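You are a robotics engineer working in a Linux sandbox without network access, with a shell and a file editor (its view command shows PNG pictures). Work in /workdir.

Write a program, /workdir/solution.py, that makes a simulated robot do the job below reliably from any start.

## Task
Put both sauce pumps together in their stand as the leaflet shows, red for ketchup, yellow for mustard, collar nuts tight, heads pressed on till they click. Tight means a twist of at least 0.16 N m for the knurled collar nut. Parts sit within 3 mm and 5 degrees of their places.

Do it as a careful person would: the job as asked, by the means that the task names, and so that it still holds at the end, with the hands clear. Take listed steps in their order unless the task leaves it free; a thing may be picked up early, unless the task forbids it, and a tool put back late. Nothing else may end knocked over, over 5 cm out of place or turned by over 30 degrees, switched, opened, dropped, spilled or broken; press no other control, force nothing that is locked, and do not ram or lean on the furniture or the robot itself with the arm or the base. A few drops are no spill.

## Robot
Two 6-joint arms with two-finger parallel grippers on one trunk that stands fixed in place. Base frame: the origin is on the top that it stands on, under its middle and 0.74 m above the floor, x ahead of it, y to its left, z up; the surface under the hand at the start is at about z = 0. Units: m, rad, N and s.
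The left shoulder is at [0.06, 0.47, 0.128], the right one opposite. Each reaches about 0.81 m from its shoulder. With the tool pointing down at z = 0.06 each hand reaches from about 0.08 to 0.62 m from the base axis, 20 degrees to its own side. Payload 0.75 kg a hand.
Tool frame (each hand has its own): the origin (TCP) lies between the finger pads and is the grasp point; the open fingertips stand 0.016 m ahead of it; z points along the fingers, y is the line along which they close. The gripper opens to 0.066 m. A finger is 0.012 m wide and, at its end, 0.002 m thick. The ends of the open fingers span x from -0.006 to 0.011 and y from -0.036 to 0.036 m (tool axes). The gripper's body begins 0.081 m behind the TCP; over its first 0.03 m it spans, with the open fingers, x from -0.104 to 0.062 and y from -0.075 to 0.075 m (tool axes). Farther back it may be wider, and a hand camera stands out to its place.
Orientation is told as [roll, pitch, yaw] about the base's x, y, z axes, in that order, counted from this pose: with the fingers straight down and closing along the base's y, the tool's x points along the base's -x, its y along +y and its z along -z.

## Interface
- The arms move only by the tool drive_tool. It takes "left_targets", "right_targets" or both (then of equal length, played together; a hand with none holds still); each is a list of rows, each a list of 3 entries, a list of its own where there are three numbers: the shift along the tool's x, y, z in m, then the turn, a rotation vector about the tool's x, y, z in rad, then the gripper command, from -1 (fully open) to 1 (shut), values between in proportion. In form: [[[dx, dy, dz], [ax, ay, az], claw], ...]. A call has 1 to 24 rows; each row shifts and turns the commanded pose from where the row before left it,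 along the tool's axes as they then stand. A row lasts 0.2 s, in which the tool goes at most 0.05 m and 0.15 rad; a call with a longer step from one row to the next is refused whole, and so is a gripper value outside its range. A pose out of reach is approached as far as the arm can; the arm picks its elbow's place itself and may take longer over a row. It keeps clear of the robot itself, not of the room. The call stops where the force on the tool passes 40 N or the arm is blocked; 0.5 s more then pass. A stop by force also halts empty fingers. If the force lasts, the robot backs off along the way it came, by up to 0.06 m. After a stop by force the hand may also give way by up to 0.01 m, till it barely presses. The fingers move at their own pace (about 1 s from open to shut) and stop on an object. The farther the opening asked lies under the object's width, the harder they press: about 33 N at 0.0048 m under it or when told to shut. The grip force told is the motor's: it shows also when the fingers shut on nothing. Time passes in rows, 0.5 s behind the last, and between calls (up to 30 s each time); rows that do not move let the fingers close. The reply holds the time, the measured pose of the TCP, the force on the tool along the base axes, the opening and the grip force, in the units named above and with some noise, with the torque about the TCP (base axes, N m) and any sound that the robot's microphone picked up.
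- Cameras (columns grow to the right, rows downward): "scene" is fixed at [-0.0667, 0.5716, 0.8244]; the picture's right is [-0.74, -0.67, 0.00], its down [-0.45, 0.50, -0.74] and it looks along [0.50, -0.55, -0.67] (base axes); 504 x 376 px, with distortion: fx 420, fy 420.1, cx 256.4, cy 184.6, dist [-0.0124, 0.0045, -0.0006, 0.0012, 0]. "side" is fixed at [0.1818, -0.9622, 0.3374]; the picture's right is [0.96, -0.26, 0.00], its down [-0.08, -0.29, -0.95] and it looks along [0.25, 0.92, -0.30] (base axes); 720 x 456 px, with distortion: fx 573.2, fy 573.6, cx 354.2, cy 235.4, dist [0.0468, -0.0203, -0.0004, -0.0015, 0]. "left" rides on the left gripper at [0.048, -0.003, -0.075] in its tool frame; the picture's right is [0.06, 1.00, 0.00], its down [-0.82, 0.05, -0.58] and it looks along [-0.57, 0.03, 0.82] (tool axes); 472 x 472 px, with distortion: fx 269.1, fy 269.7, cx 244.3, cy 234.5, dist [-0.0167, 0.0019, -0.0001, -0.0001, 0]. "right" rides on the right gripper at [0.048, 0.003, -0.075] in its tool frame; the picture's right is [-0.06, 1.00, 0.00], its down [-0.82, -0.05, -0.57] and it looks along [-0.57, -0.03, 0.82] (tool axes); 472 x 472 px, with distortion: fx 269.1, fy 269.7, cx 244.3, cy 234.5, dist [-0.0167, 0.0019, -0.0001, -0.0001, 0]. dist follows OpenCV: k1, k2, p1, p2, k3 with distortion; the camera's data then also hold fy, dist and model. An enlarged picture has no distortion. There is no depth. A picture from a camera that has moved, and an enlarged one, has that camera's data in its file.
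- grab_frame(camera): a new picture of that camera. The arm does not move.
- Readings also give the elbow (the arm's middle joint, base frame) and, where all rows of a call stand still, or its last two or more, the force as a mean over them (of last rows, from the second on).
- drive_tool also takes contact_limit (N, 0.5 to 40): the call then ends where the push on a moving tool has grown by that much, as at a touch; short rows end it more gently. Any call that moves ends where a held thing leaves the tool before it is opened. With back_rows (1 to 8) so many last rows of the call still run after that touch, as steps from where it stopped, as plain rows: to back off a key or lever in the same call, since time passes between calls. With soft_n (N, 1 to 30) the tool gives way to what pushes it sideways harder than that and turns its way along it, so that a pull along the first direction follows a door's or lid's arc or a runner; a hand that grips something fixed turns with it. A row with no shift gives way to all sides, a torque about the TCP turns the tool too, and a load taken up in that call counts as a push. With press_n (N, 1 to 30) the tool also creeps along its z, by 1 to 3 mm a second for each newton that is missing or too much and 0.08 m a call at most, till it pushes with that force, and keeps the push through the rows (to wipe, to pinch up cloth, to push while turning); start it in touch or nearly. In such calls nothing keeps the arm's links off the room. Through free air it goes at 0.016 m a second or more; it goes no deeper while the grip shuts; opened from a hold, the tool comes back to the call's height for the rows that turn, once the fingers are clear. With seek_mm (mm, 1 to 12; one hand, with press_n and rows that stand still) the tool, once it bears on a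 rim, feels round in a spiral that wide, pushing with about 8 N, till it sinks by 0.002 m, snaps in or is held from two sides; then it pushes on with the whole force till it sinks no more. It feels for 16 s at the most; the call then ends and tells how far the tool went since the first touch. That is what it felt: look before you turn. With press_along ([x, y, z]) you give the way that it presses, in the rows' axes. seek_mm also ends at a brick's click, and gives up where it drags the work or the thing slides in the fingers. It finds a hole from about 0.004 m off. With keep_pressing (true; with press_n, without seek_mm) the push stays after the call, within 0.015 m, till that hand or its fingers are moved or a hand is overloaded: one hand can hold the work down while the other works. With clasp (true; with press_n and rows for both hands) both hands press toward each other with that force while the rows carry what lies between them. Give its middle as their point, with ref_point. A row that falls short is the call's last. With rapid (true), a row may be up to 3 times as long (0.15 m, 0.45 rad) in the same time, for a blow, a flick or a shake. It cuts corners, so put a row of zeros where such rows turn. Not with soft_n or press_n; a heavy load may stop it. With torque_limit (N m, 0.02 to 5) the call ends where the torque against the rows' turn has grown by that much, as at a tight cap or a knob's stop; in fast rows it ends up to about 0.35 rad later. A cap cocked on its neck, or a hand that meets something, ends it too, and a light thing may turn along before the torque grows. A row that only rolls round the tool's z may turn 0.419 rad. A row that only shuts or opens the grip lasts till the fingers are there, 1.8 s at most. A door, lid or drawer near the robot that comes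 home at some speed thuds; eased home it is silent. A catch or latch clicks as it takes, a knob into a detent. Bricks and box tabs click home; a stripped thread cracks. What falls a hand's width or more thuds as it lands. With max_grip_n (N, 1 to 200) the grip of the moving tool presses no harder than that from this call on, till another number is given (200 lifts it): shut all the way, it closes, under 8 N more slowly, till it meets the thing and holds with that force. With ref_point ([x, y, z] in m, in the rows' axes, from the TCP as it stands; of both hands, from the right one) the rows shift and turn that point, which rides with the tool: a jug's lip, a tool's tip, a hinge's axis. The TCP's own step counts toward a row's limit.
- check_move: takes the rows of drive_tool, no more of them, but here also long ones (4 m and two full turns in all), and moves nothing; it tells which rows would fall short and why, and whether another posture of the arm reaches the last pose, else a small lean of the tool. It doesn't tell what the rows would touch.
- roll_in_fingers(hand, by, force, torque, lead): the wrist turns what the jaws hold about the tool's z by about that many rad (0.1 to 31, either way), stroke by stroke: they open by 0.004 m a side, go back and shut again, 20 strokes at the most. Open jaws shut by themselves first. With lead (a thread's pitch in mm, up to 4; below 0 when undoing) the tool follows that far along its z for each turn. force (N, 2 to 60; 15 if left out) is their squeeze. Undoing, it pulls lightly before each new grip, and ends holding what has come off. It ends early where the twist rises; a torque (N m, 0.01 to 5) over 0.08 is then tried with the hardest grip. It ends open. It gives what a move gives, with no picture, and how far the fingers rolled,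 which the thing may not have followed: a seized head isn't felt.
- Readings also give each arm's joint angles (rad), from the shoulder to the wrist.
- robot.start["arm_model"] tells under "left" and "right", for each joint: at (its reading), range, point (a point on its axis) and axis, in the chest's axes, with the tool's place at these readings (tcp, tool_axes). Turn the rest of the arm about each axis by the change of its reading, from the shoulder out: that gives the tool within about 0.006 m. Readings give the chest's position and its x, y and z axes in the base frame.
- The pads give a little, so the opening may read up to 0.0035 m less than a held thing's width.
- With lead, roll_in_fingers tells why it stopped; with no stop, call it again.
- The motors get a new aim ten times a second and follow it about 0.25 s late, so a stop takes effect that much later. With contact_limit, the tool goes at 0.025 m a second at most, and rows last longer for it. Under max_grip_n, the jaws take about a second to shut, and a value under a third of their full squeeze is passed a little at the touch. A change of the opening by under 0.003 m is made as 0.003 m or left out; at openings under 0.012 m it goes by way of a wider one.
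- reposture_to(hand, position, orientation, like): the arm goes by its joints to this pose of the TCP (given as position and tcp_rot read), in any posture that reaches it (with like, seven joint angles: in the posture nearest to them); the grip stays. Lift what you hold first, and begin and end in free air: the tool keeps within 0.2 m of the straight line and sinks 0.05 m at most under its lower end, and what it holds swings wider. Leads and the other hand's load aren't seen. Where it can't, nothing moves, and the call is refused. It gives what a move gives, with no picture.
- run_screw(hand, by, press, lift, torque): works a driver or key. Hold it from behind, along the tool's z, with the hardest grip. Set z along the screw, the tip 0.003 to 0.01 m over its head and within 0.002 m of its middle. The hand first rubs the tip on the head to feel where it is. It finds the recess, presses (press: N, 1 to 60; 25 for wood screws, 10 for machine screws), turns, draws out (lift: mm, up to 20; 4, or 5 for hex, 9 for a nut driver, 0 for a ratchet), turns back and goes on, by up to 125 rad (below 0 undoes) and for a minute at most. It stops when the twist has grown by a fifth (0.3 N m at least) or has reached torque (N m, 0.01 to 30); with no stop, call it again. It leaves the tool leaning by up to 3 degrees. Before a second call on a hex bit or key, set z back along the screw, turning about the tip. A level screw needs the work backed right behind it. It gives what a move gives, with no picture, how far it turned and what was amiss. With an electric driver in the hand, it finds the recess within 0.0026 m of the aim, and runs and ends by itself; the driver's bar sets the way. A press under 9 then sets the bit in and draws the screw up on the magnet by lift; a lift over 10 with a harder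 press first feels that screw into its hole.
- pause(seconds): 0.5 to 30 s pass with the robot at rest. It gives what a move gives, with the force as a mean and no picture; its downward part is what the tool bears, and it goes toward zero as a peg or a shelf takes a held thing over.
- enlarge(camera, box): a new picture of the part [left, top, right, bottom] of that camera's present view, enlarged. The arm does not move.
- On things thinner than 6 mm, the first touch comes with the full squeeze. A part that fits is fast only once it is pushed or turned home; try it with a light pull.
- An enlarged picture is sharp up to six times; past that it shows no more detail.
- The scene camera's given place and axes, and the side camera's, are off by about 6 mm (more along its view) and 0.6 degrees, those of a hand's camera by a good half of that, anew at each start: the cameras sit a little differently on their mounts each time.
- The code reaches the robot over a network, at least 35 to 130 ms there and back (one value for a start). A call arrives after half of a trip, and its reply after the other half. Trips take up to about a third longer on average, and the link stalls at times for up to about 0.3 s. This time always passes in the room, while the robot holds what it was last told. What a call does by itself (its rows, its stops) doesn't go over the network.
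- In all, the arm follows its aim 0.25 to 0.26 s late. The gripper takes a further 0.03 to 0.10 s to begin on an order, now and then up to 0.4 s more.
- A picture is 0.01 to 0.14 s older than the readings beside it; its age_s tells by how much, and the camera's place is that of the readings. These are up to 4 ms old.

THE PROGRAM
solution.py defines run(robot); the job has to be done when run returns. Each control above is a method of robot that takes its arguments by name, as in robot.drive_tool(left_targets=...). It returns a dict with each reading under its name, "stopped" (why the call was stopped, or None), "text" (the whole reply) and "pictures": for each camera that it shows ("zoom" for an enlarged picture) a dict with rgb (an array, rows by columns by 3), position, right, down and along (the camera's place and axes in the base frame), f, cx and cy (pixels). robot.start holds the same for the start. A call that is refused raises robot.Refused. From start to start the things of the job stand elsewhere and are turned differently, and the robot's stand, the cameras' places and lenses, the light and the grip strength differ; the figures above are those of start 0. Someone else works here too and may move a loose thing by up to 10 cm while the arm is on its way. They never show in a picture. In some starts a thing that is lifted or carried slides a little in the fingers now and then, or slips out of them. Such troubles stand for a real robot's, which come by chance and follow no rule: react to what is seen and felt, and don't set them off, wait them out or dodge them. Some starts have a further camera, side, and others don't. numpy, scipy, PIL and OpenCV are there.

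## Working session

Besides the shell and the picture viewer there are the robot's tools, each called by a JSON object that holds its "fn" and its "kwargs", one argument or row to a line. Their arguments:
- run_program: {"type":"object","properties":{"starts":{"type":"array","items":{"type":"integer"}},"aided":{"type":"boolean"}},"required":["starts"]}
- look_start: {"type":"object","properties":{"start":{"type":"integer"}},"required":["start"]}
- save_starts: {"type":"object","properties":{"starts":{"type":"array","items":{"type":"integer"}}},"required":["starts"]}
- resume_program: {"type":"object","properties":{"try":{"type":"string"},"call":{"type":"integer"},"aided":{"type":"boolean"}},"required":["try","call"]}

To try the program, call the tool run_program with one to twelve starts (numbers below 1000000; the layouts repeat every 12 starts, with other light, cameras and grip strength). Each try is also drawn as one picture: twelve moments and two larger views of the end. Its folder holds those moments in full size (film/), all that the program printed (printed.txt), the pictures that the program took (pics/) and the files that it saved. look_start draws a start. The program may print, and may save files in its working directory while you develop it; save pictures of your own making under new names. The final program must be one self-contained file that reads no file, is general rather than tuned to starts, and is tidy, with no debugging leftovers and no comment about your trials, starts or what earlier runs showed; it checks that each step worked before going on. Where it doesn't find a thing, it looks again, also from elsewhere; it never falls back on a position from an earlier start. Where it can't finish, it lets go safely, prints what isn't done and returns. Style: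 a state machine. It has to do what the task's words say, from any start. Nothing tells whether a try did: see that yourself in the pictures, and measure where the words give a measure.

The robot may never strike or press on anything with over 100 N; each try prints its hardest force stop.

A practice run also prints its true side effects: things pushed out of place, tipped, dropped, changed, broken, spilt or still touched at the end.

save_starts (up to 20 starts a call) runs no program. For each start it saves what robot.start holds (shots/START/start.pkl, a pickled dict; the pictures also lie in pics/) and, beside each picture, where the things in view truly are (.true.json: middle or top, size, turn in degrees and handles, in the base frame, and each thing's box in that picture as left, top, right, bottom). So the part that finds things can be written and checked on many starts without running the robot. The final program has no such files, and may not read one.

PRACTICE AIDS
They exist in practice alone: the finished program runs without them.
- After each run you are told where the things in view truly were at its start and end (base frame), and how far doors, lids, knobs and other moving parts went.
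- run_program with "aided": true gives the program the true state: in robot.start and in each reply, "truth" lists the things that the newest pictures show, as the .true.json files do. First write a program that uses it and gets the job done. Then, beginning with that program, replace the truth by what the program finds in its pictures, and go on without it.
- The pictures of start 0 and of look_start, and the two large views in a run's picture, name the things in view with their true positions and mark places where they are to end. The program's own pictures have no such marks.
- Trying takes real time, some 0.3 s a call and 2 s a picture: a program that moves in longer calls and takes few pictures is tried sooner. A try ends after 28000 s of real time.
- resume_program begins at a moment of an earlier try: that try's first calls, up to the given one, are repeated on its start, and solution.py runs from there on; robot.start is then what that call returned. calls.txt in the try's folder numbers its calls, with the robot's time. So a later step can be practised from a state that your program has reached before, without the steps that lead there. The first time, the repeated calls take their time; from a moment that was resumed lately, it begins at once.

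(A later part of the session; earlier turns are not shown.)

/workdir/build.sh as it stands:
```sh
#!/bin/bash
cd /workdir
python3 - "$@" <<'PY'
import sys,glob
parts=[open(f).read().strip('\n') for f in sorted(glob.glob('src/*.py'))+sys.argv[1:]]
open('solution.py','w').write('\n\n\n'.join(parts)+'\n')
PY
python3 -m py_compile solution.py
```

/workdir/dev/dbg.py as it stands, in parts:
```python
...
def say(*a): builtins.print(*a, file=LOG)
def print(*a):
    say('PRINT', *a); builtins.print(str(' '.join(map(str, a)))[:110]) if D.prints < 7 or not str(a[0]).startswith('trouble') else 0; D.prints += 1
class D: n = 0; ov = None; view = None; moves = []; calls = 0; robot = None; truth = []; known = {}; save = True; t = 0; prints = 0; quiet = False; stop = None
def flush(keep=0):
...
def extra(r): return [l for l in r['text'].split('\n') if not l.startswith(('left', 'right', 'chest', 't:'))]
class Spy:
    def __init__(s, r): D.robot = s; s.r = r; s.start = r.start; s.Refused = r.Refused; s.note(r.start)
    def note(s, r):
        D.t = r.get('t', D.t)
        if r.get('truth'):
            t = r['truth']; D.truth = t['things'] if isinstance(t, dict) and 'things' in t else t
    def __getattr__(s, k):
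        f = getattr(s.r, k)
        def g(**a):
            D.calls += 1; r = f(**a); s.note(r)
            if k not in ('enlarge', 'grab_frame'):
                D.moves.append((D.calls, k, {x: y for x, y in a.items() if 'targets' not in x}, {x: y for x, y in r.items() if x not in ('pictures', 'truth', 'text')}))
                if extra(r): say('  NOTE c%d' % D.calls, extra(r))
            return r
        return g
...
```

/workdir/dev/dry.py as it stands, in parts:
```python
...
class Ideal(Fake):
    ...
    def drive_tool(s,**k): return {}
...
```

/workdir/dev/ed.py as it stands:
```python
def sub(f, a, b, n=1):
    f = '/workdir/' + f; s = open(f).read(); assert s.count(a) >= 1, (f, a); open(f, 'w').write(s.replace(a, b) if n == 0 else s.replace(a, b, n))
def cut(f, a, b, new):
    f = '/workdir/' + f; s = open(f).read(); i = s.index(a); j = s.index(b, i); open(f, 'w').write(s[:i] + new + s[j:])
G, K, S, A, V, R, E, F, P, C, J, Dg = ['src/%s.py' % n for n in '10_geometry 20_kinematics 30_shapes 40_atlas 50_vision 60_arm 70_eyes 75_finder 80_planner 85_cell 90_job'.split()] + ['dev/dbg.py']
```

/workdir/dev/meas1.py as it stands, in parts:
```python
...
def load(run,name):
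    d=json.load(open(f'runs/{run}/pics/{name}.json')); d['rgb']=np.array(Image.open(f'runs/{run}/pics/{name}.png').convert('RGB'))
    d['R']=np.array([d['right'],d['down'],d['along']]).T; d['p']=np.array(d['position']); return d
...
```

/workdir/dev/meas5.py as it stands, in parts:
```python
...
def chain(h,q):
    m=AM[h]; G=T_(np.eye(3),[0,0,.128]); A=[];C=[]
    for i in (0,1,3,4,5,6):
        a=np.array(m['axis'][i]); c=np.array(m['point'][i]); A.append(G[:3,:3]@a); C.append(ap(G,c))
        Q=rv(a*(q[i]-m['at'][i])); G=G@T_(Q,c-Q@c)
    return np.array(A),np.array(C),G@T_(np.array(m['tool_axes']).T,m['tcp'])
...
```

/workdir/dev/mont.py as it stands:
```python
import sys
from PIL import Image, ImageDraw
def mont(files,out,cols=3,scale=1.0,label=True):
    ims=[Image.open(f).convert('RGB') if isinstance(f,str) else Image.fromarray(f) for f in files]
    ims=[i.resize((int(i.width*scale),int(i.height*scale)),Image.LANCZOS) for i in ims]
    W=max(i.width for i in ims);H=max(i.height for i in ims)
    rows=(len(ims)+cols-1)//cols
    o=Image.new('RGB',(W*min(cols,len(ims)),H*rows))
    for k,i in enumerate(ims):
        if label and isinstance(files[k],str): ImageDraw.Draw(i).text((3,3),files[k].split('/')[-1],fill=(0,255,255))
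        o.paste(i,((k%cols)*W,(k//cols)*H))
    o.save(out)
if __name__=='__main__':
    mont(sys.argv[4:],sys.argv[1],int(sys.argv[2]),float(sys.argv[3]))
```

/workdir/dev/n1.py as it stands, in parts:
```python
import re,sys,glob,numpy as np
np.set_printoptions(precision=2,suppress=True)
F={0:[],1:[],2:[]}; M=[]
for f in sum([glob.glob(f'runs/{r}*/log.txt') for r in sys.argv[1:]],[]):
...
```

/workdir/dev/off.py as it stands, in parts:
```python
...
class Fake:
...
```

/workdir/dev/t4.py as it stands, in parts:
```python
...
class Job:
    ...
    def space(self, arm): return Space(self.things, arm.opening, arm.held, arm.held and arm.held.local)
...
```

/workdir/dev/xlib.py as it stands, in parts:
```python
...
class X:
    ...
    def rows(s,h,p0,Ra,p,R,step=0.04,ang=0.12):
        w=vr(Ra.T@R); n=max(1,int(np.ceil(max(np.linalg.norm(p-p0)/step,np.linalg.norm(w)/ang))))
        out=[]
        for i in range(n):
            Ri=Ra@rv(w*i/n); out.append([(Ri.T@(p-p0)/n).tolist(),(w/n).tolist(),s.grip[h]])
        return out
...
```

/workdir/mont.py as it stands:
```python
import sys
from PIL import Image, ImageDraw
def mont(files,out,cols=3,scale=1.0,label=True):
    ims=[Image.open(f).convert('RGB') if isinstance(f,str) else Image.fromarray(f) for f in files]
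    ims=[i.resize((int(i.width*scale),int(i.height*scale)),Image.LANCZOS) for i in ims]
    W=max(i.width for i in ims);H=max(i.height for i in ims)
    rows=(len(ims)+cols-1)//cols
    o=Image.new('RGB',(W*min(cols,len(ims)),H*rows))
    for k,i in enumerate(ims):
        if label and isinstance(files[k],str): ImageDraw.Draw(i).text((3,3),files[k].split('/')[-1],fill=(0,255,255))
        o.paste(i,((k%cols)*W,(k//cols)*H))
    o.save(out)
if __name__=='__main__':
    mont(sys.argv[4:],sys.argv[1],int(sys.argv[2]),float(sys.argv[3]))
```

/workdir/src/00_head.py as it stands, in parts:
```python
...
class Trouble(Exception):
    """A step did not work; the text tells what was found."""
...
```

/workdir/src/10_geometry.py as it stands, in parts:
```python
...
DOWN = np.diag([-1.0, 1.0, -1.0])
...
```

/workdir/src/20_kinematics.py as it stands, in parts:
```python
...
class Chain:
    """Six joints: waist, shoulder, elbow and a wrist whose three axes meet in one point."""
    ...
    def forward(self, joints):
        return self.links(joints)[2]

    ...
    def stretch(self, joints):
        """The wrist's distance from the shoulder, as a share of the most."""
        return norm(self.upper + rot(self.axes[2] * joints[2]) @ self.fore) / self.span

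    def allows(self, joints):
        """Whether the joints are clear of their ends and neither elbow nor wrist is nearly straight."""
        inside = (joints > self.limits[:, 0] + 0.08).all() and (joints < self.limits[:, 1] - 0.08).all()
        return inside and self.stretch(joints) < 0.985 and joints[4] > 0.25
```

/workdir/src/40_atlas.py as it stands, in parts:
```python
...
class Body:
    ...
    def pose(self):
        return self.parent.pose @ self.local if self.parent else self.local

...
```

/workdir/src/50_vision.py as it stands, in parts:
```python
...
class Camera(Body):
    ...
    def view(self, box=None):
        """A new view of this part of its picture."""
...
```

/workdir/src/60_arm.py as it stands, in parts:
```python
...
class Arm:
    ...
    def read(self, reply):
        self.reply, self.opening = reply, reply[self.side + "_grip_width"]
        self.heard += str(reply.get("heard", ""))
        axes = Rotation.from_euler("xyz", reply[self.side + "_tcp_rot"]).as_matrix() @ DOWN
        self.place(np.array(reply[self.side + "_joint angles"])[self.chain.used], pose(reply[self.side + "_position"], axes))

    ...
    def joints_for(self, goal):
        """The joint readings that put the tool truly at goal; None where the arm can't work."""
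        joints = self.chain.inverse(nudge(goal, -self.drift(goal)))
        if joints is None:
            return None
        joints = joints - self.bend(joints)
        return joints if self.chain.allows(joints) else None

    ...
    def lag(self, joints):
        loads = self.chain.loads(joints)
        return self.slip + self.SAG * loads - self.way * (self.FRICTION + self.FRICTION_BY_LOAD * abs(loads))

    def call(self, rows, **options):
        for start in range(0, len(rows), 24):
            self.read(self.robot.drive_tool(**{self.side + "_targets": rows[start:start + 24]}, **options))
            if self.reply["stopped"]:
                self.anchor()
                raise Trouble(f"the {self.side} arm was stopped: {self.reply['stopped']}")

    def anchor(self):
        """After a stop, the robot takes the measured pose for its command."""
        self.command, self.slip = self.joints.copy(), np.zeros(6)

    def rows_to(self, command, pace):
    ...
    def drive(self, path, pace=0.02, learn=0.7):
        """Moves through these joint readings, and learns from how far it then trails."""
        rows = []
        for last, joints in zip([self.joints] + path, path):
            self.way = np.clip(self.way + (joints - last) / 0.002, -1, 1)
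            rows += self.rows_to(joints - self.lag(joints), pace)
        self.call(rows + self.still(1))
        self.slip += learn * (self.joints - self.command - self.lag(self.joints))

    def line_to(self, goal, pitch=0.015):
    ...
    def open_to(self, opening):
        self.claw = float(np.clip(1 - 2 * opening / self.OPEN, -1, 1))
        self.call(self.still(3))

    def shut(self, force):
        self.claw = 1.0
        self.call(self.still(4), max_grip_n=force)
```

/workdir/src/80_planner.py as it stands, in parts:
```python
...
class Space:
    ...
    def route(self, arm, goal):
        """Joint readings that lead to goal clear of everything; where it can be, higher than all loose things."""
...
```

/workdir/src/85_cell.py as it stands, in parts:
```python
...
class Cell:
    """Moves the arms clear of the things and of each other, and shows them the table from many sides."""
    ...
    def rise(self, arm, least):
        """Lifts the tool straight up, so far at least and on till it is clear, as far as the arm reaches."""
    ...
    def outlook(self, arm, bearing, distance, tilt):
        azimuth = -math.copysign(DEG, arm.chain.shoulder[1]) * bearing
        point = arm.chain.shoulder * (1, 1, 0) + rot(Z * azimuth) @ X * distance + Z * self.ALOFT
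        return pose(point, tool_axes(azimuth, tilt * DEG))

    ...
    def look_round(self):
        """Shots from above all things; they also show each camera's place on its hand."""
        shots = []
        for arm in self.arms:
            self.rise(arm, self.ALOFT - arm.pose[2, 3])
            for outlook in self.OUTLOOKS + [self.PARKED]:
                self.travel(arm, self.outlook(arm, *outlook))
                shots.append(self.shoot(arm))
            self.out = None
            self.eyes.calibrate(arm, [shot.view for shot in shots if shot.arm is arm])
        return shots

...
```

```bash
cd /workdir; cat > /tmp/a.py <<'EOF'
exec(open('/workdir/dev/off.py').read())
np.set_printoptions(precision=3)
for n in [*range(12),21,33,45]:
    st=Fake(n).start
    for s in ('left','right'):
        ch=Chain(st['arm_model'][s],np.array(st['chest position'])); q=np.array(st[s+'_joint angles'])[ch.used]
        print(n,s[0],np.array(st[s+'_position']),np.array(st[s+'_tcp_rot']),q,'stretch %.2f'%ch.stretch(q),ch.allows(q), list(st['pictures']) if s=='left' else '')
print(ch.limits.T)
EOF
python3 /tmp/a.py; python3 mont.py /tmp/m.png 2 1 shots/21/pics/000_scene.png shots/21/pics/000_side.png
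```

```text
0 l [0.396 0.469 0.265] [ 0.002  0.014 -0.002] [ 0.003 -0.061  1.52  -0.002  1.696  0.002] stretch 0.79 True ['scene', 'right', 'left', 'side']
0 r [ 0.324 -0.407  0.27 ] [-0.005  0.012  0.   ] [ 0.236 -0.274  1.723 -0.002  1.709  0.234] stretch 0.72 True 
1 l [0.395 0.47  0.203] [0.002 0.015 0.   ] [ 0.002 -0.066  1.735 -0.002  1.491  0.002] stretch 0.72 True ['scene', 'right', 'left', 'side']
1 r [ 0.289 -0.303  0.346] [-0.01   0.011  0.002] [ 0.632 -0.169  1.36  -0.002  1.967  0.628] stretch 0.84 True 
2 l [ 0.288 -0.002  0.214] [ 0.014  0.009 -0.005] [1.121 0.74  0.475 0.002 1.944 1.115] stretch 0.99 False ['scene', 'right', 'left', 'side']
2 r [ 0.283 -0.308  0.32 ] [-0.011  0.01   0.002] [ 0.628 -0.223  1.504 -0.002  1.876  0.625] stretch 0.79 True 
3 l [0.347 0.06  0.215] [ 0.014  0.01  -0.005] [0.96  0.565 0.787 0.002 1.806 0.955] stretch 0.96 True ['scene', 'right', 'left', 'side']
3 r [ 0.292 -0.198  0.275] [-0.009  0.008  0.004] [0.862 0.016 1.396 0.002 1.742 0.859] stretch 0.83 True 
4 l [0.395 0.469 0.203] [ 0.002  0.016 -0.004] [ 0.003 -0.066  1.733 -0.002  1.492 -0.002] stretch 0.72 True ['scene', 'right', 'left', 'side']
4 r [ 0.266 -0.354  0.317] [-0.007  0.011  0.   ] [ 0.513 -0.353  1.63  -0.002  1.878  0.511] stretch 0.75 True 
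5 l [0.397 0.469 0.263] [ 0.003  0.014 -0.005] [ 0.003 -0.063  1.527 -0.003  1.691 -0.003] stretch 0.79 True ['scene', 'right', 'left', 'side']
5 r [ 0.26  -0.365  0.268] [-0.007  0.011  0.   ] [ 0.483 -0.424  1.855  0.     1.723  0.483] stretch 0.68 True 
6 l [ 0.289 -0.01   0.218] [ 0.002  0.002 -0.006] [1.126 0.846 0.257 0.002 2.042 1.121] stretch 1.00 False ['scene', 'right', 'left', 'side']
6 r [ 0.338 -0.485  0.284] [ 0.     0.013 -0.003] [-0.052 -0.244  1.648 -0.002  1.752 -0.051] stretch 0.75 True 
7 l [0.395 0.47  0.203] [ 0.001  0.014 -0.005] [ 0.002 -0.066  1.731 -0.002  1.491 -0.003] stretch 0.72 True ['scene', 'right', 'left', 'side']
7 r [ 0.32  -0.363  0.343] [-0.005  0.009 -0.001] [ 0.391 -0.185  1.388  0.     1.951  0.393] stretch 0.83 True 
8 l [ 0.288 -0.008  0.215] [ 0.014  0.009 -0.007] [1.126 0.834 0.291 0.003 2.032 1.119] stretch 1.00 False ['scene', 'right', 'left', 'side']
8 r [ 0.339 -0.373  0.261] [-0.007  0.014  0.   ] [ 0.335 -0.195  1.676 -0.002  1.677  0.333] stretch 0.74 True 
9 l [0.396 0.471 0.248] [ 0.004  0.015 -0.001] [-0.002 -0.066  1.581 -0.003  1.644 -0.003] stretch 0.77 True ['scene', 'right', 'left', 'side']
9 r [ 0.325 -0.431  0.255] [-0.004  0.01   0.   ] [ 0.147 -0.29   1.787 -0.002  1.656  0.145] stretch 0.70 True 
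10 l [0.395 0.47  0.203] [ 0.003  0.014 -0.005] [ 0.003 -0.066  1.733 -0.003  1.491 -0.003] stretch 0.72 True ['scene', 'right', 'left', 'side']
10 r [ 0.251 -0.37   0.316] [-0.007  0.01   0.   ] [ 0.483 -0.421  1.688 -0.002  1.887  0.482] stretch 0.73 True 
11 l [0.392 0.616 0.206] [-0.011  0.026  0.004] [-0.415  0.031  1.606  0.     1.532 -0.412] stretch 0.76 True ['scene', 'right', 'left', 'side']
11 r [ 0.387 -0.404  0.267] [-0.006  0.014  0.   ] [ 0.201 -0.07   1.524 -0.002  1.703  0.199] stretch 0.79 True 
21 l [ 0.289 -0.013  0.197] [ 0.039  0.019 -0.005] [1.127 0.922 0.183 0.002 2.08  1.121] stretch 1.00 False ['scene', 'right', 'left', 'side']
21 r [ 0.288 -0.378  0.257] [-0.005  0.01   0.   ] [ 0.384 -0.361  1.841 -0.002  1.674  0.382] stretch 0.68 True 
33 l [0.395 0.471 0.203] [ 0.004  0.016 -0.002] [-0.002 -0.066  1.733 -0.003  1.491 -0.003] stretch 0.72 True ['scene', 'right', 'left', 'side']
33 r [ 0.267 -0.376  0.335] [-0.007  0.011 -0.002] [ 0.428 -0.363  1.58  -0.002  1.939  0.428] stretch 0.77 True 
45 l [ 0.288 -0.     0.214] [ 0.018  0.009 -0.005] [1.119 0.728 0.499 0.    1.934 1.112] stretch 0.99 False ['scene', 'right', 'left', 'side']
45 r [ 0.394 -0.432  0.262] [-0.003  0.015  0.   ] [ 0.115 -0.061  1.527 -0.002  1.691  0.115] stretch 0.79 True 
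[[-3.054 -1.815  0.035 -3.054 -1.833 -3.054]
 [ 3.054  1.222  3.107  3.054  2.199  3.054]]
```

View /tmp/m.png

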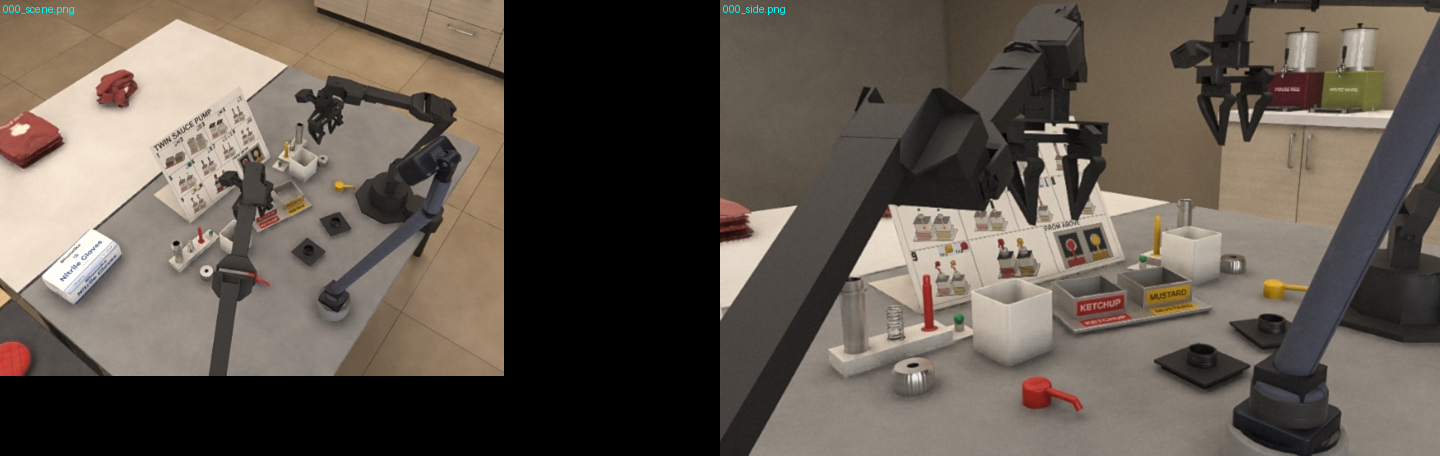

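```bash
cd /workdir && cat > /tmp/e.py <<'EOF'
exec(open('/workdir/dev/ed.py').read())
cut(R, "    def call(self, rows, **options):", "    def anchor(self):", '''    def call(self, rows, **options):
        for start in range(0, len(rows), 24):
            self.heed(self.robot.drive_tool(**{self.side + "_targets": rows[start:start + 24]}, **options))

    def heed(self, reply):
        self.read(reply)
        if reply["stopped"]:
            self.anchor()
            raise Trouble(f"the {self.side} arm was stopped: {reply['stopped']}")

''')
sub(R, """        self.slip += learn * (self.joints - self.command - self.lag(self.joints))
""", """        behind = self.joints - self.command - self.lag(self.joints)
        if abs(behind).max() > 0.25:
            raise Trouble(f"the {self.side} arm doesn't follow")
        self.slip = self.slip + learn * behind

    def reposture(self, joints):
        \"\"\"Goes to these joints by the robot's own means; rows can't lead an arm whose elbow is straight.\"\"\"
        goal, like = self.chain.forward(joints), np.zeros(7)
        like[self.chain.used] = joints
        angles = Rotation.from_matrix(goal[:3, :3] @ DOWN).as_euler("xyz")
        reply = self.robot.reposture_to(hand=self.side, position=goal[:3, 3].tolist(), orientation=angles.tolist(), like=like.tolist())
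        self.command, self.slip = joints, np.zeros(6)
        self.heed(reply)
""")
sub(C, """            self.rise(arm, self.ALOFT - arm.pose[2, 3])
""", """            if arm.chain.stretch(arm.joints) > 0.97:
                arm.reposture(arm.joints_for(self.outlook(arm, *self.OUTLOOKS[0])))
            self.rise(arm, self.ALOFT - arm.pose[2, 3])
""")
sub(Dg, "class Spy:", "import re\nSTART = int((re.findall(r'start(\\d+)', os.getcwd()) or [-1])[-1]); say('cwd', os.getcwd(), START)\nclass Spy:")
sub(Dg, "s.start = r.start; s.Refused", "s.start = dict(r.start, pictures={k: v for k, v in r.start['pictures'].items() if k != 'side' or not D.blind}); s.Refused")
sub(Dg, "stop = None", "stop = None; blind = False")
EOF
python3 /tmp/e.py; cat > dev/x4.py <<'EOF'
D.stop = 'barrel'; D.blind = START in (21, 25, 27); D.dropped = set(); D.rng = np.random.default_rng(START + 1)
D.drop = () if START == 21 else ('jar', 'lid') if START < 27 else ('lid',)
_travel = Cell.travel
def _travel2(self, arm, goal):
    if arm.held and arm.held.kind in D.drop and arm.held not in D.dropped:
        D.dropped.add(arm.held); way = [arm.joints] + self.space(arm).route(arm, goal)
        f = D.rng.uniform(.25, .9) * (len(way) - 1); k = int(f)
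        arm.drive(way[1:k + 1] + [way[k] + (way[k + 1] - way[k]) * (f - k)], pace=.04)
        say('DROP', arm.held, arm.held.pose[:3, 3] * 1e3)
        arm.open_to(arm.opening + .016); arm.shut(20); arm.camera.view()
        for t in D.truth:
            if t['name'].split()[-1] == arm.held.kind: say('  LANDED', t)
        raise Trouble('dropped on purpose')
    _travel(self, arm, goal)
Cell.travel = _travel2
EOF
./build.sh dev/dbg.py dev/x4.py
```

```text
(no output)
```

{"fn": "run_program", "kwargs": {
  "starts": [21,24,25,26,27,28],
  "aided": true
}}

```text
start 21: the program ran to its end; ended at 55 s after 40 calls; force stops 0; side effects: none; picture: runs/027_start21/film.png
truly, at the start (base frame, m): pump stand middle [0.357, -0.211, 0.021], turned -112.0 degrees; sauce jar middle [0.364, 0.002, 0.04], turned -91.0 degrees; jar lid middle [0.16, -0.117, 0.014], turned -98.0 degrees; pump barrel middle [0.468, 0.158, 0.057], turned -95.0 degrees; valve ball middle [0.457, 0.019, 0.022], turned -95.0 degrees; pump spring middle [0.464, 0.109, 0.033], turned -95.0 degrees; red piston middle [0.461, 0.063, 0.049], turned -95.0 degrees; sauce jar middle [0.373, -0.407, 0.04], turned -94.0 degrees; jar lid middle [0.149, -0.267, 0.014], turned -120.0 degrees; pump barrel middle [0.465, -0.52, 0.057], turned -86.0 degrees; valve ball middle [0.456, -0.38, 0.022], turned -86.0 degrees; pump spring middle [0.462, -0.47, 0.033], turned -86.0 degrees; yellow piston middle [0.459, -0.424, 0.049], turned -86.0 degrees; knurled collar nut middle [0.37, 0.142, 0.013], turned -53.0 degrees; red pump head middle [0.224, 0.065, 0.012], turned -80.0 degrees; knurled collar nut middle [0.34, -0.493, 0.013], turned -76.0 degrees
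truly, at the end (base frame, m): pump stand middle [0.357, -0.211, 0.021], turned -112.0 degrees; sauce jar middle [0.364, 0.002, 0.04], turned -91.0 degrees; jar lid middle [0.16, -0.117, 0.014], turned -98.0 degrees; pump barrel middle [0.468, 0.158, 0.057], turned -95.0 degrees; valve ball middle [0.457, 0.019, 0.022], turned -95.0 degrees; pump spring middle [0.464, 0.109, 0.033], turned -95.0 degrees; red piston middle [0.461, 0.063, 0.049], turned -95.0 degrees; sauce jar middle [0.373, -0.407, 0.04], turned -94.0 degrees; jar lid middle [0.149, -0.267, 0.014], turned -120.0 degrees; pump barrel middle [0.465, -0.52, 0.057], turned -86.0 degrees; valve ball middle [0.456, -0.38, 0.022], turned -86.0 degrees; pump spring middle [0.462, -0.47, 0.033], turned -86.0 degrees; yellow piston middle [0.459, -0.424, 0.049], turned -86.0 degrees; knurled collar nut middle [0.37, 0.142, 0.013], turned -53.0 degrees; red pump head middle [0.224, 0.065, 0.012], turned -80.0 degrees; knurled collar nut middle [0.34, -0.493, 0.013], turned -76.0 degrees
trouble: the left arm was stopped: stopped in row 2 (left hand): the arm was blocked; the commanded pose is no
trouble: the left arm doesn't follow
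trouble: the left arm doesn't follow
trouble: the left arm doesn't follow
trouble: the left arm doesn't follow
trouble: the left arm doesn't follow
trouble: the left arm doesn't follow
not done: set in red jar, set in yellow jar, set in red lid, set in yellow lid, set in red barrel, set in yell

start 24: the program ran to its end; ended at 296 s after 194 calls; force stops 0; side effects: none; picture: runs/027_start24/film.png
truly, at the start (base frame, m): pump stand middle [0.375, -0.144, 0.021], turned -85.0 degrees; sauce jar middle [0.378, 0.032, 0.04], turned -84.0 degrees; jar lid middle [0.213, 0.03, 0.014], turned -100.0 degrees; pump barrel middle [0.508, 0.196, 0.057], turned -85.0 degrees; valve ball middle [0.52, 0.056, 0.022], turned -85.0 degrees; pump spring middle [0.512, 0.146, 0.033], turned -85.0 degrees; red piston middle [0.516, 0.1, 0.049], turned -85.0 degrees; sauce jar middle [0.391, -0.323, 0.04], turned -77.0 degrees; jar lid middle [0.191, -0.341, 0.014], turned -76.0 degrees; pump barrel middle [0.502, -0.486, 0.057], turned -89.0 degrees; valve ball middle [0.498, -0.346, 0.022], turned -89.0 degrees; pump spring middle [0.501, -0.436, 0.033], turned -89.0 degrees; yellow piston middle [0.5, -0.39, 0.049], turned -89.0 degrees; knurled collar nut middle [0.366, 0.139, 0.013], turned -64.0 degrees; red pump head middle [0.2, 0.165, 0.012], turned -80.0 degrees; knurled collar nut middle [0.365, -0.489, 0.013], turned -108.0 degrees
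truly, at the end (base frame, m): pump stand middle [0.375, -0.144, 0.021], turned -85.0 degrees; sauce jar middle [0.38, -0.088, 0.049], turned 95.0 degrees; jar lid middle [0.213, 0.03, 0.014], turned -100.0 degrees; pump barrel middle [0.508, 0.196, 0.057], turned -85.0 degrees; valve ball middle [0.52, 0.056, 0.022], turned -85.0 degrees; pump spring middle [0.512, 0.146, 0.033], turned -85.0 degrees; red piston middle [0.516, 0.1, 0.049], turned -85.0 degrees; sauce jar middle [0.385, -0.423, 0.038], turned 85.0 degrees; jar lid middle [0.191, -0.341, 0.014], turned -76.0 degrees; pump barrel middle [0.502, -0.486, 0.057], turned -89.0 degrees; valve ball middle [0.498, -0.346, 0.022], turned -89.0 degrees; pump spring middle [0.501, -0.436, 0.033], turned -89.0 degrees; yellow piston middle [0.5, -0.39, 0.049], turned -89.0 degrees; knurled collar nut middle [0.366, 0.14, 0.013], turned -65.0 degrees; red pump head middle [0.2, 0.165, 0.012], turned -80.0 degrees; knurled collar nut middle [0.365, -0.489, 0.013], turned -108.0 degrees
trouble: dropped on purpose
trouble: dropped on purpose
trouble: no arm can move the yellow pump's jar
trouble: no arm can move the yellow pump's jar
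trouble: no arm can move the yellow pump's jar
trouble: no arm can move the yellow pump's jar
trouble: no arm can move the yellow pump's jar
not done: set in yellow jar, set in red lid, set in yellow lid, set in red barrel, set in yellow barrel, set i

start 25: the program ran to its end; ended at 293 s after 140 calls; force stops 0; side effects: none; picture: runs/027_start25/film.png
truly, at the start (base frame, m): pump stand middle [0.403, -0.186, 0.021], turned -73.0 degrees; sauce jar middle [0.368, 0.013, 0.04], turned -92.0 degrees; jar lid middle [0.21, -0.014, 0.014], turned -93.0 degrees; pump barrel middle [0.479, 0.161, 0.057], turned -79.0 degrees; valve ball middle [0.507, 0.024, 0.022], turned -79.0 degrees; pump spring middle [0.489, 0.112, 0.033], turned -79.0 degrees; red piston middle [0.498, 0.067, 0.049], turned -79.0 degrees; sauce jar middle [0.396, -0.389, 0.04], turned -73.0 degrees; jar lid middle [0.233, -0.291, 0.014], turned -67.0 degrees; pump barrel middle [0.559, -0.531, 0.057], turned -68.0 degrees; valve ball middle [0.506, -0.401, 0.022], turned -68.0 degrees; pump spring middle [0.54, -0.485, 0.033], turned -68.0 degrees; yellow piston middle [0.523, -0.442, 0.049], turned -68.0 degrees; knurled collar nut middle [0.359, 0.106, 0.013], turned -79.0 degrees; red pump head middle [0.241, 0.131, 0.012], turned -60.0 degrees; knurled collar nut middle [0.428, -0.523, 0.013], turned -104.0 degrees
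truly, at the end (base frame, m): pump stand middle [0.403, -0.186, 0.021], turned -73.0 degrees; sauce jar middle [0.464, 0.016, 0.049], turned -127.0 degrees; jar lid middle [0.21, -0.014, 0.014], turned -93.0 degrees; pump barrel middle [0.479, 0.161, 0.057], turned -79.0 degrees; valve ball middle [0.58, 0.013, 0.007], turned -70.0 degrees; pump spring middle [0.489, 0.112, 0.033], turned -79.0 degrees; red piston middle [0.498, 0.067, 0.049], turned -86.0 degrees; sauce jar middle [0.396, -0.389, 0.04], turned -73.0 degrees; jar lid middle [0.233, -0.291, 0.014], turned -67.0 degrees; pump barrel middle [0.559, -0.531, 0.057], turned -68.0 degrees; valve ball middle [0.506, -0.401, 0.022], turned -68.0 degrees; pump spring middle [0.54, -0.485, 0.033], turned -68.0 degrees; yellow piston middle [0.523, -0.442, 0.049], turned -68.0 degrees; knurled collar nut middle [0.359, 0.106, 0.013], turned -79.0 degrees; red pump head middle [0.241, 0.131, 0.012], turned -60.0 degrees; knurled collar nut middle [0.428, -0.523, 0.013], turned -104.0 degrees
trouble: the red pump's jar is not where it was
trouble: dropped on purpose
trouble: no arm can move the red pump's jar
trouble: no arm can move the red pump's jar
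trouble: no arm can move the red pump's jar
trouble: no arm can move the red pump's jar
trouble: no arm can move the red pump's jar
not done: set in red jar, set in yellow jar, set in red lid, set in yellow lid, set in red barrel, set in yell

start 26: the program ran to its end; ended at 346 s after 226 calls; force stops 0; side effects: none; picture: runs/027_start26/film.png
truly, at the start (base frame, m): pump stand middle [0.329, -0.189, 0.021], turned -109.0 degrees; sauce jar middle [0.325, 0.005, 0.04], turned -97.0 degrees; jar lid middle [0.139, -0.062, 0.014], turned -93.0 degrees; pump barrel middle [0.418, 0.129, 0.057], turned -72.0 degrees; valve ball middle [0.462, -0.004, 0.022], turned -72.0 degrees; pump spring middle [0.434, 0.081, 0.033], turned -72.0 degrees; red piston middle [0.448, 0.038, 0.049], turned -72.0 degrees; sauce jar middle [0.369, -0.379, 0.04], turned -78.0 degrees; jar lid middle [0.156, -0.292, 0.014], turned -75.0 degrees; pump barrel middle [0.481, -0.534, 0.057], turned -93.0 degrees; valve ball middle [0.489, -0.394, 0.022], turned -93.0 degrees; pump spring middle [0.484, -0.484, 0.033], turned -93.0 degrees; yellow piston middle [0.486, -0.438, 0.049], turned -93.0 degrees; knurled collar nut middle [0.33, 0.138, 0.013], turned -78.0 degrees; red pump head middle [0.116, 0.062, 0.012], turned -112.0 degrees; knurled collar nut middle [0.329, -0.554, 0.013], turned -111.0 degrees
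truly, at the end (base frame, m): pump stand middle [0.329, -0.189, 0.021], turned -109.0 degrees; sauce jar middle [0.251, 0.015, 0.038], turned 169.0 degrees; jar lid middle [0.139, -0.062, 0.014], turned -93.0 degrees; pump barrel middle [0.418, 0.129, 0.057], turned -72.0 degrees; valve ball middle [0.462, -0.004, 0.022], turned -72.0 degrees; pump spring middle [0.434, 0.081, 0.033], turned -72.0 degrees; red piston middle [0.448, 0.038, 0.049], turned -72.0 degrees; sauce jar middle [0.369, -0.379, 0.04], turned -78.0 degrees; jar lid middle [0.156, -0.292, 0.014], turned -75.0 degrees; pump barrel middle [0.481, -0.534, 0.057], turned -93.0 degrees; valve ball middle [0.489, -0.394, 0.022], turned -93.0 degrees; pump spring middle [0.484, -0.484, 0.033], turned -93.0 degrees; yellow piston middle [0.486, -0.438, 0.049], turned -93.0 degrees; knurled collar nut middle [0.33, 0.138, 0.013], turned -78.0 degrees; red pump head middle [0.116, 0.062, 0.012], turned -112.0 degrees; knurled collar nut middle [0.329, -0.554, 0.013], turned -111.0 degrees
trouble: dropped on purpose
trouble: the red pump's jar is not where it was
trouble: the red pump's jar is not where it was
trouble: the red pump's jar is not where it was
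trouble: the red pump's jar is not where it was
trouble: the fingers have not got the red pump's jar right
trouble: the fingers have not got the red pump's jar right
not done: set in red jar, set in yellow jar, set in red lid, set in yellow lid, set in red barrel, set in yell

start 27: the program ran to its end; ended at 499 s after 330 calls; force stops 0; side effects: none; picture: runs/027_start27/film.png
truly, at the start (base frame, m): pump stand middle [0.163, -0.008, 0.021], turned -68.0 degrees; sauce jar middle [0.12, 0.179, 0.04], turned -97.0 degrees; jar lid middle [-0.083, 0.132, 0.014], turned -108.0 degrees; pump barrel middle [0.218, 0.309, 0.057], turned -84.0 degrees; valve ball middle [0.232, 0.169, 0.022], turned -84.0 degrees; pump spring middle [0.223, 0.259, 0.033], turned -84.0 degrees; red piston middle [0.227, 0.213, 0.049], turned -84.0 degrees; sauce jar middle [0.125, -0.217, 0.04], turned -96.0 degrees; jar lid middle [-0.005, -0.213, 0.014], turned -113.0 degrees; pump barrel middle [0.241, -0.342, 0.057], turned -84.0 degrees; valve ball middle [0.226, -0.203, 0.022], turned -84.0 degrees; pump spring middle [0.236, -0.293, 0.033], turned -84.0 degrees; yellow piston middle [0.231, -0.247, 0.049], turned -84.0 degrees; knurled collar nut middle [0.12, 0.279, 0.013], turned -66.0 degrees; red pump head middle [-0.051, 0.258, 0.012], turned -58.0 degrees; knurled collar nut middle [0.153, -0.336, 0.013], turned -74.0 degrees
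truly, at the end (base frame, m): pump stand middle [0.163, -0.008, 0.021], turned -68.0 degrees; sauce jar middle [0.151, 0.047, 0.049], turned -68.0 degrees; jar lid middle [0.151, 0.047, 0.096], turned -68.0 degrees; pump barrel middle [0.218, 0.309, 0.057], turned -84.0 degrees; valve ball middle [0.232, 0.169, 0.022], turned -84.0 degrees; pump spring middle [0.223, 0.259, 0.033], turned -84.0 degrees; red piston middle [0.227, 0.213, 0.049], turned -84.0 degrees; sauce jar middle [0.192, -0.055, 0.049], turned -68.0 degrees; jar lid middle [0.021, -0.262, 0.014], turned -116.0 degrees; pump barrel middle [0.241, -0.342, 0.057], turned -84.0 degrees; valve ball middle [0.226, -0.203, 0.022], turned -84.0 degrees; pump spring middle [0.236, -0.293, 0.033], turned -84.0 degrees; yellow piston middle [0.231, -0.247, 0.049], turned -84.0 degrees; knurled collar nut middle [0.12, 0.279, 0.013], turned -66.0 degrees; red pump head middle [-0.051, 0.258, 0.012], turned -58.0 degrees; knurled collar nut middle [0.153, -0.336, 0.013], turned -74.0 degrees
trouble: dropped on purpose
trouble: dropped on purpose
trouble: no arm can move the yellow pump's lid
trouble: no arm can move the yellow pump's lid
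trouble: no arm can move the yellow pump's lid
trouble: no arm can move the yellow pump's lid
trouble: no arm can move the yellow pump's lid
not done: set in yellow lid, set in red barrel, set in yellow barrel, set in red ball, set in yellow ball, set

start 28: the program ran to its end; ended at 384 s after 374 calls; force stops 0; side effects: none; picture: runs/027_start28/film.png
truly, at the start (base frame, m): pump stand middle [0.302, -0.199, 0.021], turned -77.0 degrees; sauce jar middle [0.343, -0.02, 0.04], turned -92.0 degrees; jar lid middle [0.213, 0.011, 0.014], turned -96.0 degrees; pump barrel middle [0.454, 0.135, 0.057], turned -80.0 degrees; valve ball middle [0.479, -0.003, 0.022], turned -80.0 degrees; pump spring middle [0.463, 0.086, 0.033], turned -80.0 degrees; red piston middle [0.471, 0.041, 0.049], turned -80.0 degrees; sauce jar middle [0.354, -0.405, 0.04], turned -115.0 degrees; jar lid middle [0.235, -0.409, 0.014], turned -92.0 degrees; pump barrel middle [0.472, -0.543, 0.057], turned -79.0 degrees; valve ball middle [0.446, -0.406, 0.022], turned -79.0 degrees; pump spring middle [0.463, -0.494, 0.033], turned -79.0 degrees; yellow piston middle [0.455, -0.449, 0.049], turned -79.0 degrees; knurled collar nut middle [0.332, 0.11, 0.013], turned -103.0 degrees; red pump head middle [0.224, 0.122, 0.012], turned -72.0 degrees; knurled collar nut middle [0.343, -0.536, 0.013], turned -111.0 degrees
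truly, at the end (base frame, m): pump stand middle [0.302, -0.199, 0.021], turned -77.0 degrees; sauce jar middle [0.299, -0.141, 0.049], turned -77.0 degrees; jar lid middle [0.299, -0.142, 0.096], turned -77.0 degrees; pump barrel middle [0.454, 0.135, 0.057], turned -80.0 degrees; valve ball middle [0.479, -0.003, 0.022], turned -80.0 degrees; pump spring middle [0.463, 0.086, 0.033], turned -80.0 degrees; red piston middle [0.471, 0.041, 0.049], turned -80.0 degrees; sauce jar middle [0.325, -0.252, 0.049], turned -77.0 degrees; jar lid middle [0.326, -0.252, 0.096], turned -77.0 degrees; pump barrel middle [0.472, -0.543, 0.057], turned -79.0 degrees; valve ball middle [0.446, -0.406, 0.022], turned -79.0 degrees; pump spring middle [0.463, -0.494, 0.033], turned -79.0 degrees; yellow piston middle [0.455, -0.449, 0.049], turned -79.0 degrees; knurled collar nut middle [0.332, 0.11, 0.013], turned -103.0 degrees; red pump head middle [0.224, 0.122, 0.012], turned -72.0 degrees; knurled collar nut middle [0.343, -0.536, 0.013], turned -111.0 degrees
trouble: dropped on purpose
trouble: dropped on purpose
trouble: the yellow pump's lid catches on its way in
not done: set in red barrel, set in yellow barrel, set in red ball, set in yellow ball, set in red spring, set
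```

```bash
cd /workdir; cat > /tmp/a.py <<'EOF'
import pickle,numpy as np
np.set_printoptions(precision=3,suppress=True,linewidth=200)
for c,k,a,r in pickle.load(open('/workdir/runs/027_start21/moves.pkl','rb')):
    if c<23: print(c,k,r['t'],r['left_position'],r['left_tcp_rot'],r['left_joint angles'],r['left_force'],r['stopped'], a if c==16 else '')
EOF
python3 /tmp/a.py; grep -E "NOTE" runs/027_start21/log.txt | head -5; grep -hE "DROP|LANDED|find.* (2|[3-9]|[12][0-35-9]) (True|False)|recheck" runs/027_start2[4-8]/log.txt | cut -c1-210
```

```text
1 drive_tool 2.0 [0.2903, -0.0143, 0.19] [0.046, 0.023, -0.005] [1.127, 0.942, 0.0, 0.168, 0.002, 2.082, 1.122] [0.4, 0.9, -3.7] None 
2 drive_tool 5.1 [0.2902, -0.0141, 0.1894] [0.049, 0.023, -0.005] [1.127, 0.944, 0.0, 0.166, 0.002, 2.086, 1.122] [-1.0, 0.8, -4.0] None 
4 drive_tool 7.9 [0.2902, -0.014, 0.189] [0.049, 0.024, -0.005] [1.127, 0.946, 0.0, 0.164, 0.002, 2.087, 1.122] [0.2, 0.4, -4.3] None 
6 drive_tool 10.7 [0.2899, -0.0138, 0.189] [0.051, 0.024, -0.005] [1.127, 0.946, 0.0, 0.164, 0.002, 2.087, 1.122] [-1.1, 1.8, -3.2] None 
8 drive_tool 13.8 [0.2899, -0.0138, 0.1889] [0.051, 0.024, -0.005] [1.127, 0.948, 0.0, 0.162, 0.002, 2.087, 1.122] [0.2, 1.3, -4.5] None 
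10 drive_tool 17.0 [0.2899, -0.0138, 0.1888] [0.051, 0.024, -0.005] [1.127, 0.948, 0.0, 0.162, 0.002, 2.087, 1.122] [0.3, 1.9, -3.0] None 
12 drive_tool 19.5 [0.2899, -0.0138, 0.1888] [0.051, 0.024, -0.005] [1.127, 0.948, 0.0, 0.162, 0.002, 2.089, 1.122] [-1.1, 1.8, -4.9] None 
14 drive_tool 21.8 [0.2899, -0.0138, 0.1887] [0.051, 0.024, -0.005] [1.127, 0.948, 0.0, 0.162, 0.002, 2.089, 1.122] [0.3, 0.6, -3.1] None 
16 reposture_to 24.3 [0.3819, 0.138, 0.3787] [-0.019, -0.269, -0.753] [0.798, 0.637, 0.0, 0.017, 0.009, 2.218, 0.049] [-4.6, 5.6, -11.5] None {'hand': 'left', 'position': [0.27234979016711747, 0.25778572617921963, 0.3200000040269112], 'orientation': [0.0, -0.17453292519943253, -0.785398163397448], 'like': [0.7854903807990823, -0.2702397450387677, 0.0, 1.5587011757250029, -7.541688197957815e-05, 1.6794314344050914, -0.0006441310180239557]}
17 drive_tool 26.0 [0.3844, 0.1354, 0.3722] [-0.019, -0.251, -0.754] [0.798, 0.641, 0.0, 0.042, 0.009, 2.208, 0.047] [-3.8, 4.2, -10.0] stopped in row 2 (left hand): the arm was blocked; the commanded pose is now the measured one 
18 drive_tool 27.3 [0.3843, 0.1354, 0.3722] [-0.019, -0.251, -0.752] [0.798, 0.641, 0.0, 0.042, 0.009, 2.208, 0.049] [-2.7, 2.1, -7.3] None 
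19 drive_tool 28.7 [0.3843, 0.1354, 0.3722] [-0.019, -0.251, -0.752] [0.798, 0.641, 0.0, 0.042, 0.009, 2.208, 0.049] [-1.8, 1.5, -7.2] None 
20 drive_tool 29.6 [0.3843, 0.1354, 0.3722] [-0.019, -0.251, -0.752] [0.798, 0.641, 0.0, 0.042, 0.009, 2.208, 0.049] [-1.8, 1.5, -7.3] None 
21 drive_tool 30.6 [0.3843, 0.1354, 0.3722] [-0.019, -0.251, -0.752] [0.798, 0.641, 0.0, 0.042, 0.009, 2.208, 0.049] [-1.9, 2.4, -6.6] None 
22 drive_tool 32.0 [0.3843, 0.1354, 0.3722] [-0.019, -0.251, -0.752] [0.798, 0.641, 0.0, 0.042, 0.009, 2.208, 0.049] [-2.8, 1.6, -6.3] None 
  NOTE c17 ['stops so far: 1', 'stopped in row 2 (left hand): the arm was blocked; the commanded pose is now the measured one']
  NOTE c18 ['stops so far: 1']
  NOTE c19 ['stops so far: 1']
  NOTE c20 ['stops so far: 1']
  NOTE c21 ['stops so far: 1']
DROP the red pump's jar [337.3  -8.4 149.1]
  LANDED {'name': 'sauce jar', 'centre': [0.413, 0.045, 0.04], 'size': [0.075, 0.075, 0.08], 'yaw': 42.0, 'tilt': 0, 'foot_top_z': [0.0, 0.08]}
  LANDED {'name': 'sauce jar', 'centre': [0.391, -0.323, 0.04], 'size': [0.075, 0.075, 0.08], 'yaw': -77.0, 'tilt': 0, 'foot_top_z': [0.0, 0.08]}
   recheck the red pump's jar 2 False [335.5 -10.8   0. ] yaw -83 lean 0 cpu 0.1
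   find the red pump's jar 2 True [408.6  50.6   0. ] yaw 42 lean 0 cpu 0.1
DROP the yellow pump's jar [ 378.6 -313.8   80.7]
  LANDED {'name': 'sauce jar', 'centre': [0.38, -0.088, 0.049], 'size': [0.075, 0.075, 0.08], 'yaw': 95.0, 'tilt': 0, 'foot_top_z': [0.009, 0.089]}
  LANDED {'name': 'sauce jar', 'centre': [0.385, -0.423, 0.038], 'size': [0.075, 0.075, 0.08], 'yaw': 85.0, 'tilt': 90, 'foot_top_z': [0.0, 0.075]}
   recheck the yellow pump's jar 2 False [ 378.9 -312.8    0. ] yaw -78 lean 0 cpu 0.2
   find the yellow pump's jar 2 False [ 378.9 -312.8    0. ] yaw -78 lean 0 cpu 0.3
   recheck the yellow pump's jar 10 False [ 378.9 -312.8    0. ] yaw -78 lean 0 cpu 0.8
   find the yellow pump's jar 10 False [ 378.9 -312.8    0. ] yaw -78 lean 0 cpu 1.5
   find_fallen the yellow pump's jar 10 True [ 379.1 -458.1   38.7] yaw 175 lean 90 cpu 11.9
   find the yellow pump's jar 26 True [370.3   9.4   0. ] yaw -3 lean 0 cpu 2.2
   recheck the red pump's jar 2 False [369.6   9.7   0.1] yaw -3 lean 0 cpu 0.1
   find the red pump's jar 2 True [427.2  -4.5  -0. ] yaw -3 lean 0 cpu 0.1
DROP the red pump's jar [423.6 -47.7  90.6]
  LANDED {'name': 'sauce jar', 'centre': [0.464, 0.016, 0.049], 'size': [0.075, 0.075, 0.08], 'yaw': -127.0, 'tilt': 70, 'foot_top_z': [0.0, 0.098]}
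  LANDED {'name': 'sauce jar', 'centre': [0.396, -0.389, 0.04], 'size': [0.075, 0.075, 0.08], 'yaw': -73.0, 'tilt': 0, 'foot_top_z': [0.0, 0.08]}
   recheck the red pump's jar 2 False [422.5 -48.7   0. ] yaw -19 lean 0 cpu 0.1
   find the red pump's jar 2 False [422.5 -48.7   0. ] yaw -19 lean 0 cpu 0.2
   recheck the red pump's jar 10 False [422.5 -48.7   0. ] yaw -19 lean 0 cpu 0.9
   find the red pump's jar 10 False [422.5 -48.7   0. ] yaw -19 lean 0 cpu 1.3
   find_fallen the red pump's jar 10 True [ 350.2 -145.4   25.9] yaw 105 lean 87 cpu 13.8
   find the leaflet 26 True [522.2 -71.5   0. ] yaw -93 lean 0 cpu 5.4
   find the yellow pump's jar 26 True [321.4   6.8   0.1] yaw -6 lean 0 cpu 2.3
DROP the red pump's jar [334.5 -95.4 111.3]
  LANDED {'name': 'sauce jar', 'centre': [0.251, 0.015, 0.038], 'size': [0.075, 0.075, 0.08], 'yaw': 169.0, 'tilt': 90, 'foot_top_z': [0.0, 0.075]}
  LANDED {'name': 'sauce jar', 'centre': [0.369, -0.379, 0.04], 'size': [0.075, 0.075, 0.08], 'yaw': -78.0, 'tilt': 0, 'foot_top_z': [0.0, 0.08]}
   recheck the red pump's jar 2 True [ 344.3 -135.3   -0.1] yaw -108 lean 0 cpu 0.1
   recheck the red pump's jar 2 True [ 344.7 -142.    -0.2] yaw -109 lean 0 cpu 0.1
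   recheck the red pump's jar 2 True [ 347.6 -146.2   -0.2] yaw -108 lean 0 cpu 0.1
   recheck the red pump's jar 2 True [ 347.4 -145.4   -0.1] yaw -108 lean 0 cpu 0.1
   recheck the red pump's jar 2 True [ 342.8 -146.7   -0.2] yaw -108 lean 0 cpu 0.1
   recheck the red pump's jar 2 True [ 347.8 -142.1   -0.2] yaw -108 lean 0 cpu 0.1
   find the leaflet 26 True [311.7 -58.6  -0. ] yaw -85 lean 0 cpu 5.7
DROP the red pump's lid [118.6 139.  139.3]
  LANDED {'name': 'jar lid', 'centre': [0.123, 0.147, 0.014], 'size': [0.08, 0.08, 0.027], 'yaw': -82.0, 'tilt': 1, 'foot_top_z': [0.0, 0.029]}
  LANDED {'name': 'jar lid', 'centre': [-0.005, -0.213, 0.014], 'size': [0.08, 0.08, 0.027], 'yaw': -113.0, 'tilt': 0, 'foot_top_z': [0.0, 0.027]}
   recheck the red pump's lid 2 True [126.1 149.6   0. ] yaw -83 lean 0 cpu 0.1
DROP the yellow pump's lid [140.6 -96.7 145.3]
  LANDED {'name': 'jar lid', 'centre': [0.151, 0.047, 0.096], 'size': [0.08, 0.08, 0.027], 'yaw': -68.0, 'tilt': 0, 'foot_top_z': [0.082, 0.109]}
  LANDED {'name': 'jar lid', 'centre': [0.021, -0.262, 0.014], 'size': [0.08, 0.08, 0.027], 'yaw': -116.0, 'tilt': 180, 'foot_top_z': [0.0, 0.027]}
   recheck the yellow pump's lid 2 False [140.8 -95.8   0. ] yaw -66 lean 0 cpu 0.2
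   find the yellow pump's lid 2 False [140.8 -95.8   0. ] yaw -66 lean 0 cpu 0.2
   recheck the yellow pump's lid 10 True [175.5 -78.7  -0. ] yaw -69 lean 0 cpu 0.5
DROP the red pump's lid [241.1 -21.2  97.6]
  LANDED {'name': 'jar lid', 'centre': [0.239, -0.02, 0.014], 'size': [0.08, 0.08, 0.027], 'yaw': -91.0, 'tilt': 0, 'foot_top_z': [0.0, 0.027]}
  LANDED {'name': 'jar lid', 'centre': [0.235, -0.409, 0.014], 'size': [0.08, 0.08, 0.027], 'yaw': -92.0, 'tilt': 0, 'foot_top_z': [0.0, 0.027]}
   recheck the red pump's lid 2 True [241.1 -22.5   0. ] yaw -91 lean 0 cpu 0.1
DROP the yellow pump's lid [ 258.1 -354.6  133.3]
  LANDED {'name': 'jar lid', 'centre': [0.299, -0.142, 0.096], 'size': [0.08, 0.08, 0.027], 'yaw': -77.0, 'tilt': 0, 'foot_top_z': [0.082, 0.109]}
  LANDED {'name': 'jar lid', 'centre': [0.282, -0.362, 0.014], 'size': [0.08, 0.08, 0.027], 'yaw': -70.0, 'tilt': 1, 'foot_top_z': [0.0, 0.029]}
   recheck the yellow pump's lid 2 True [ 278.9 -362.8    0. ] yaw -71 lean 0 cpu 0.1
```

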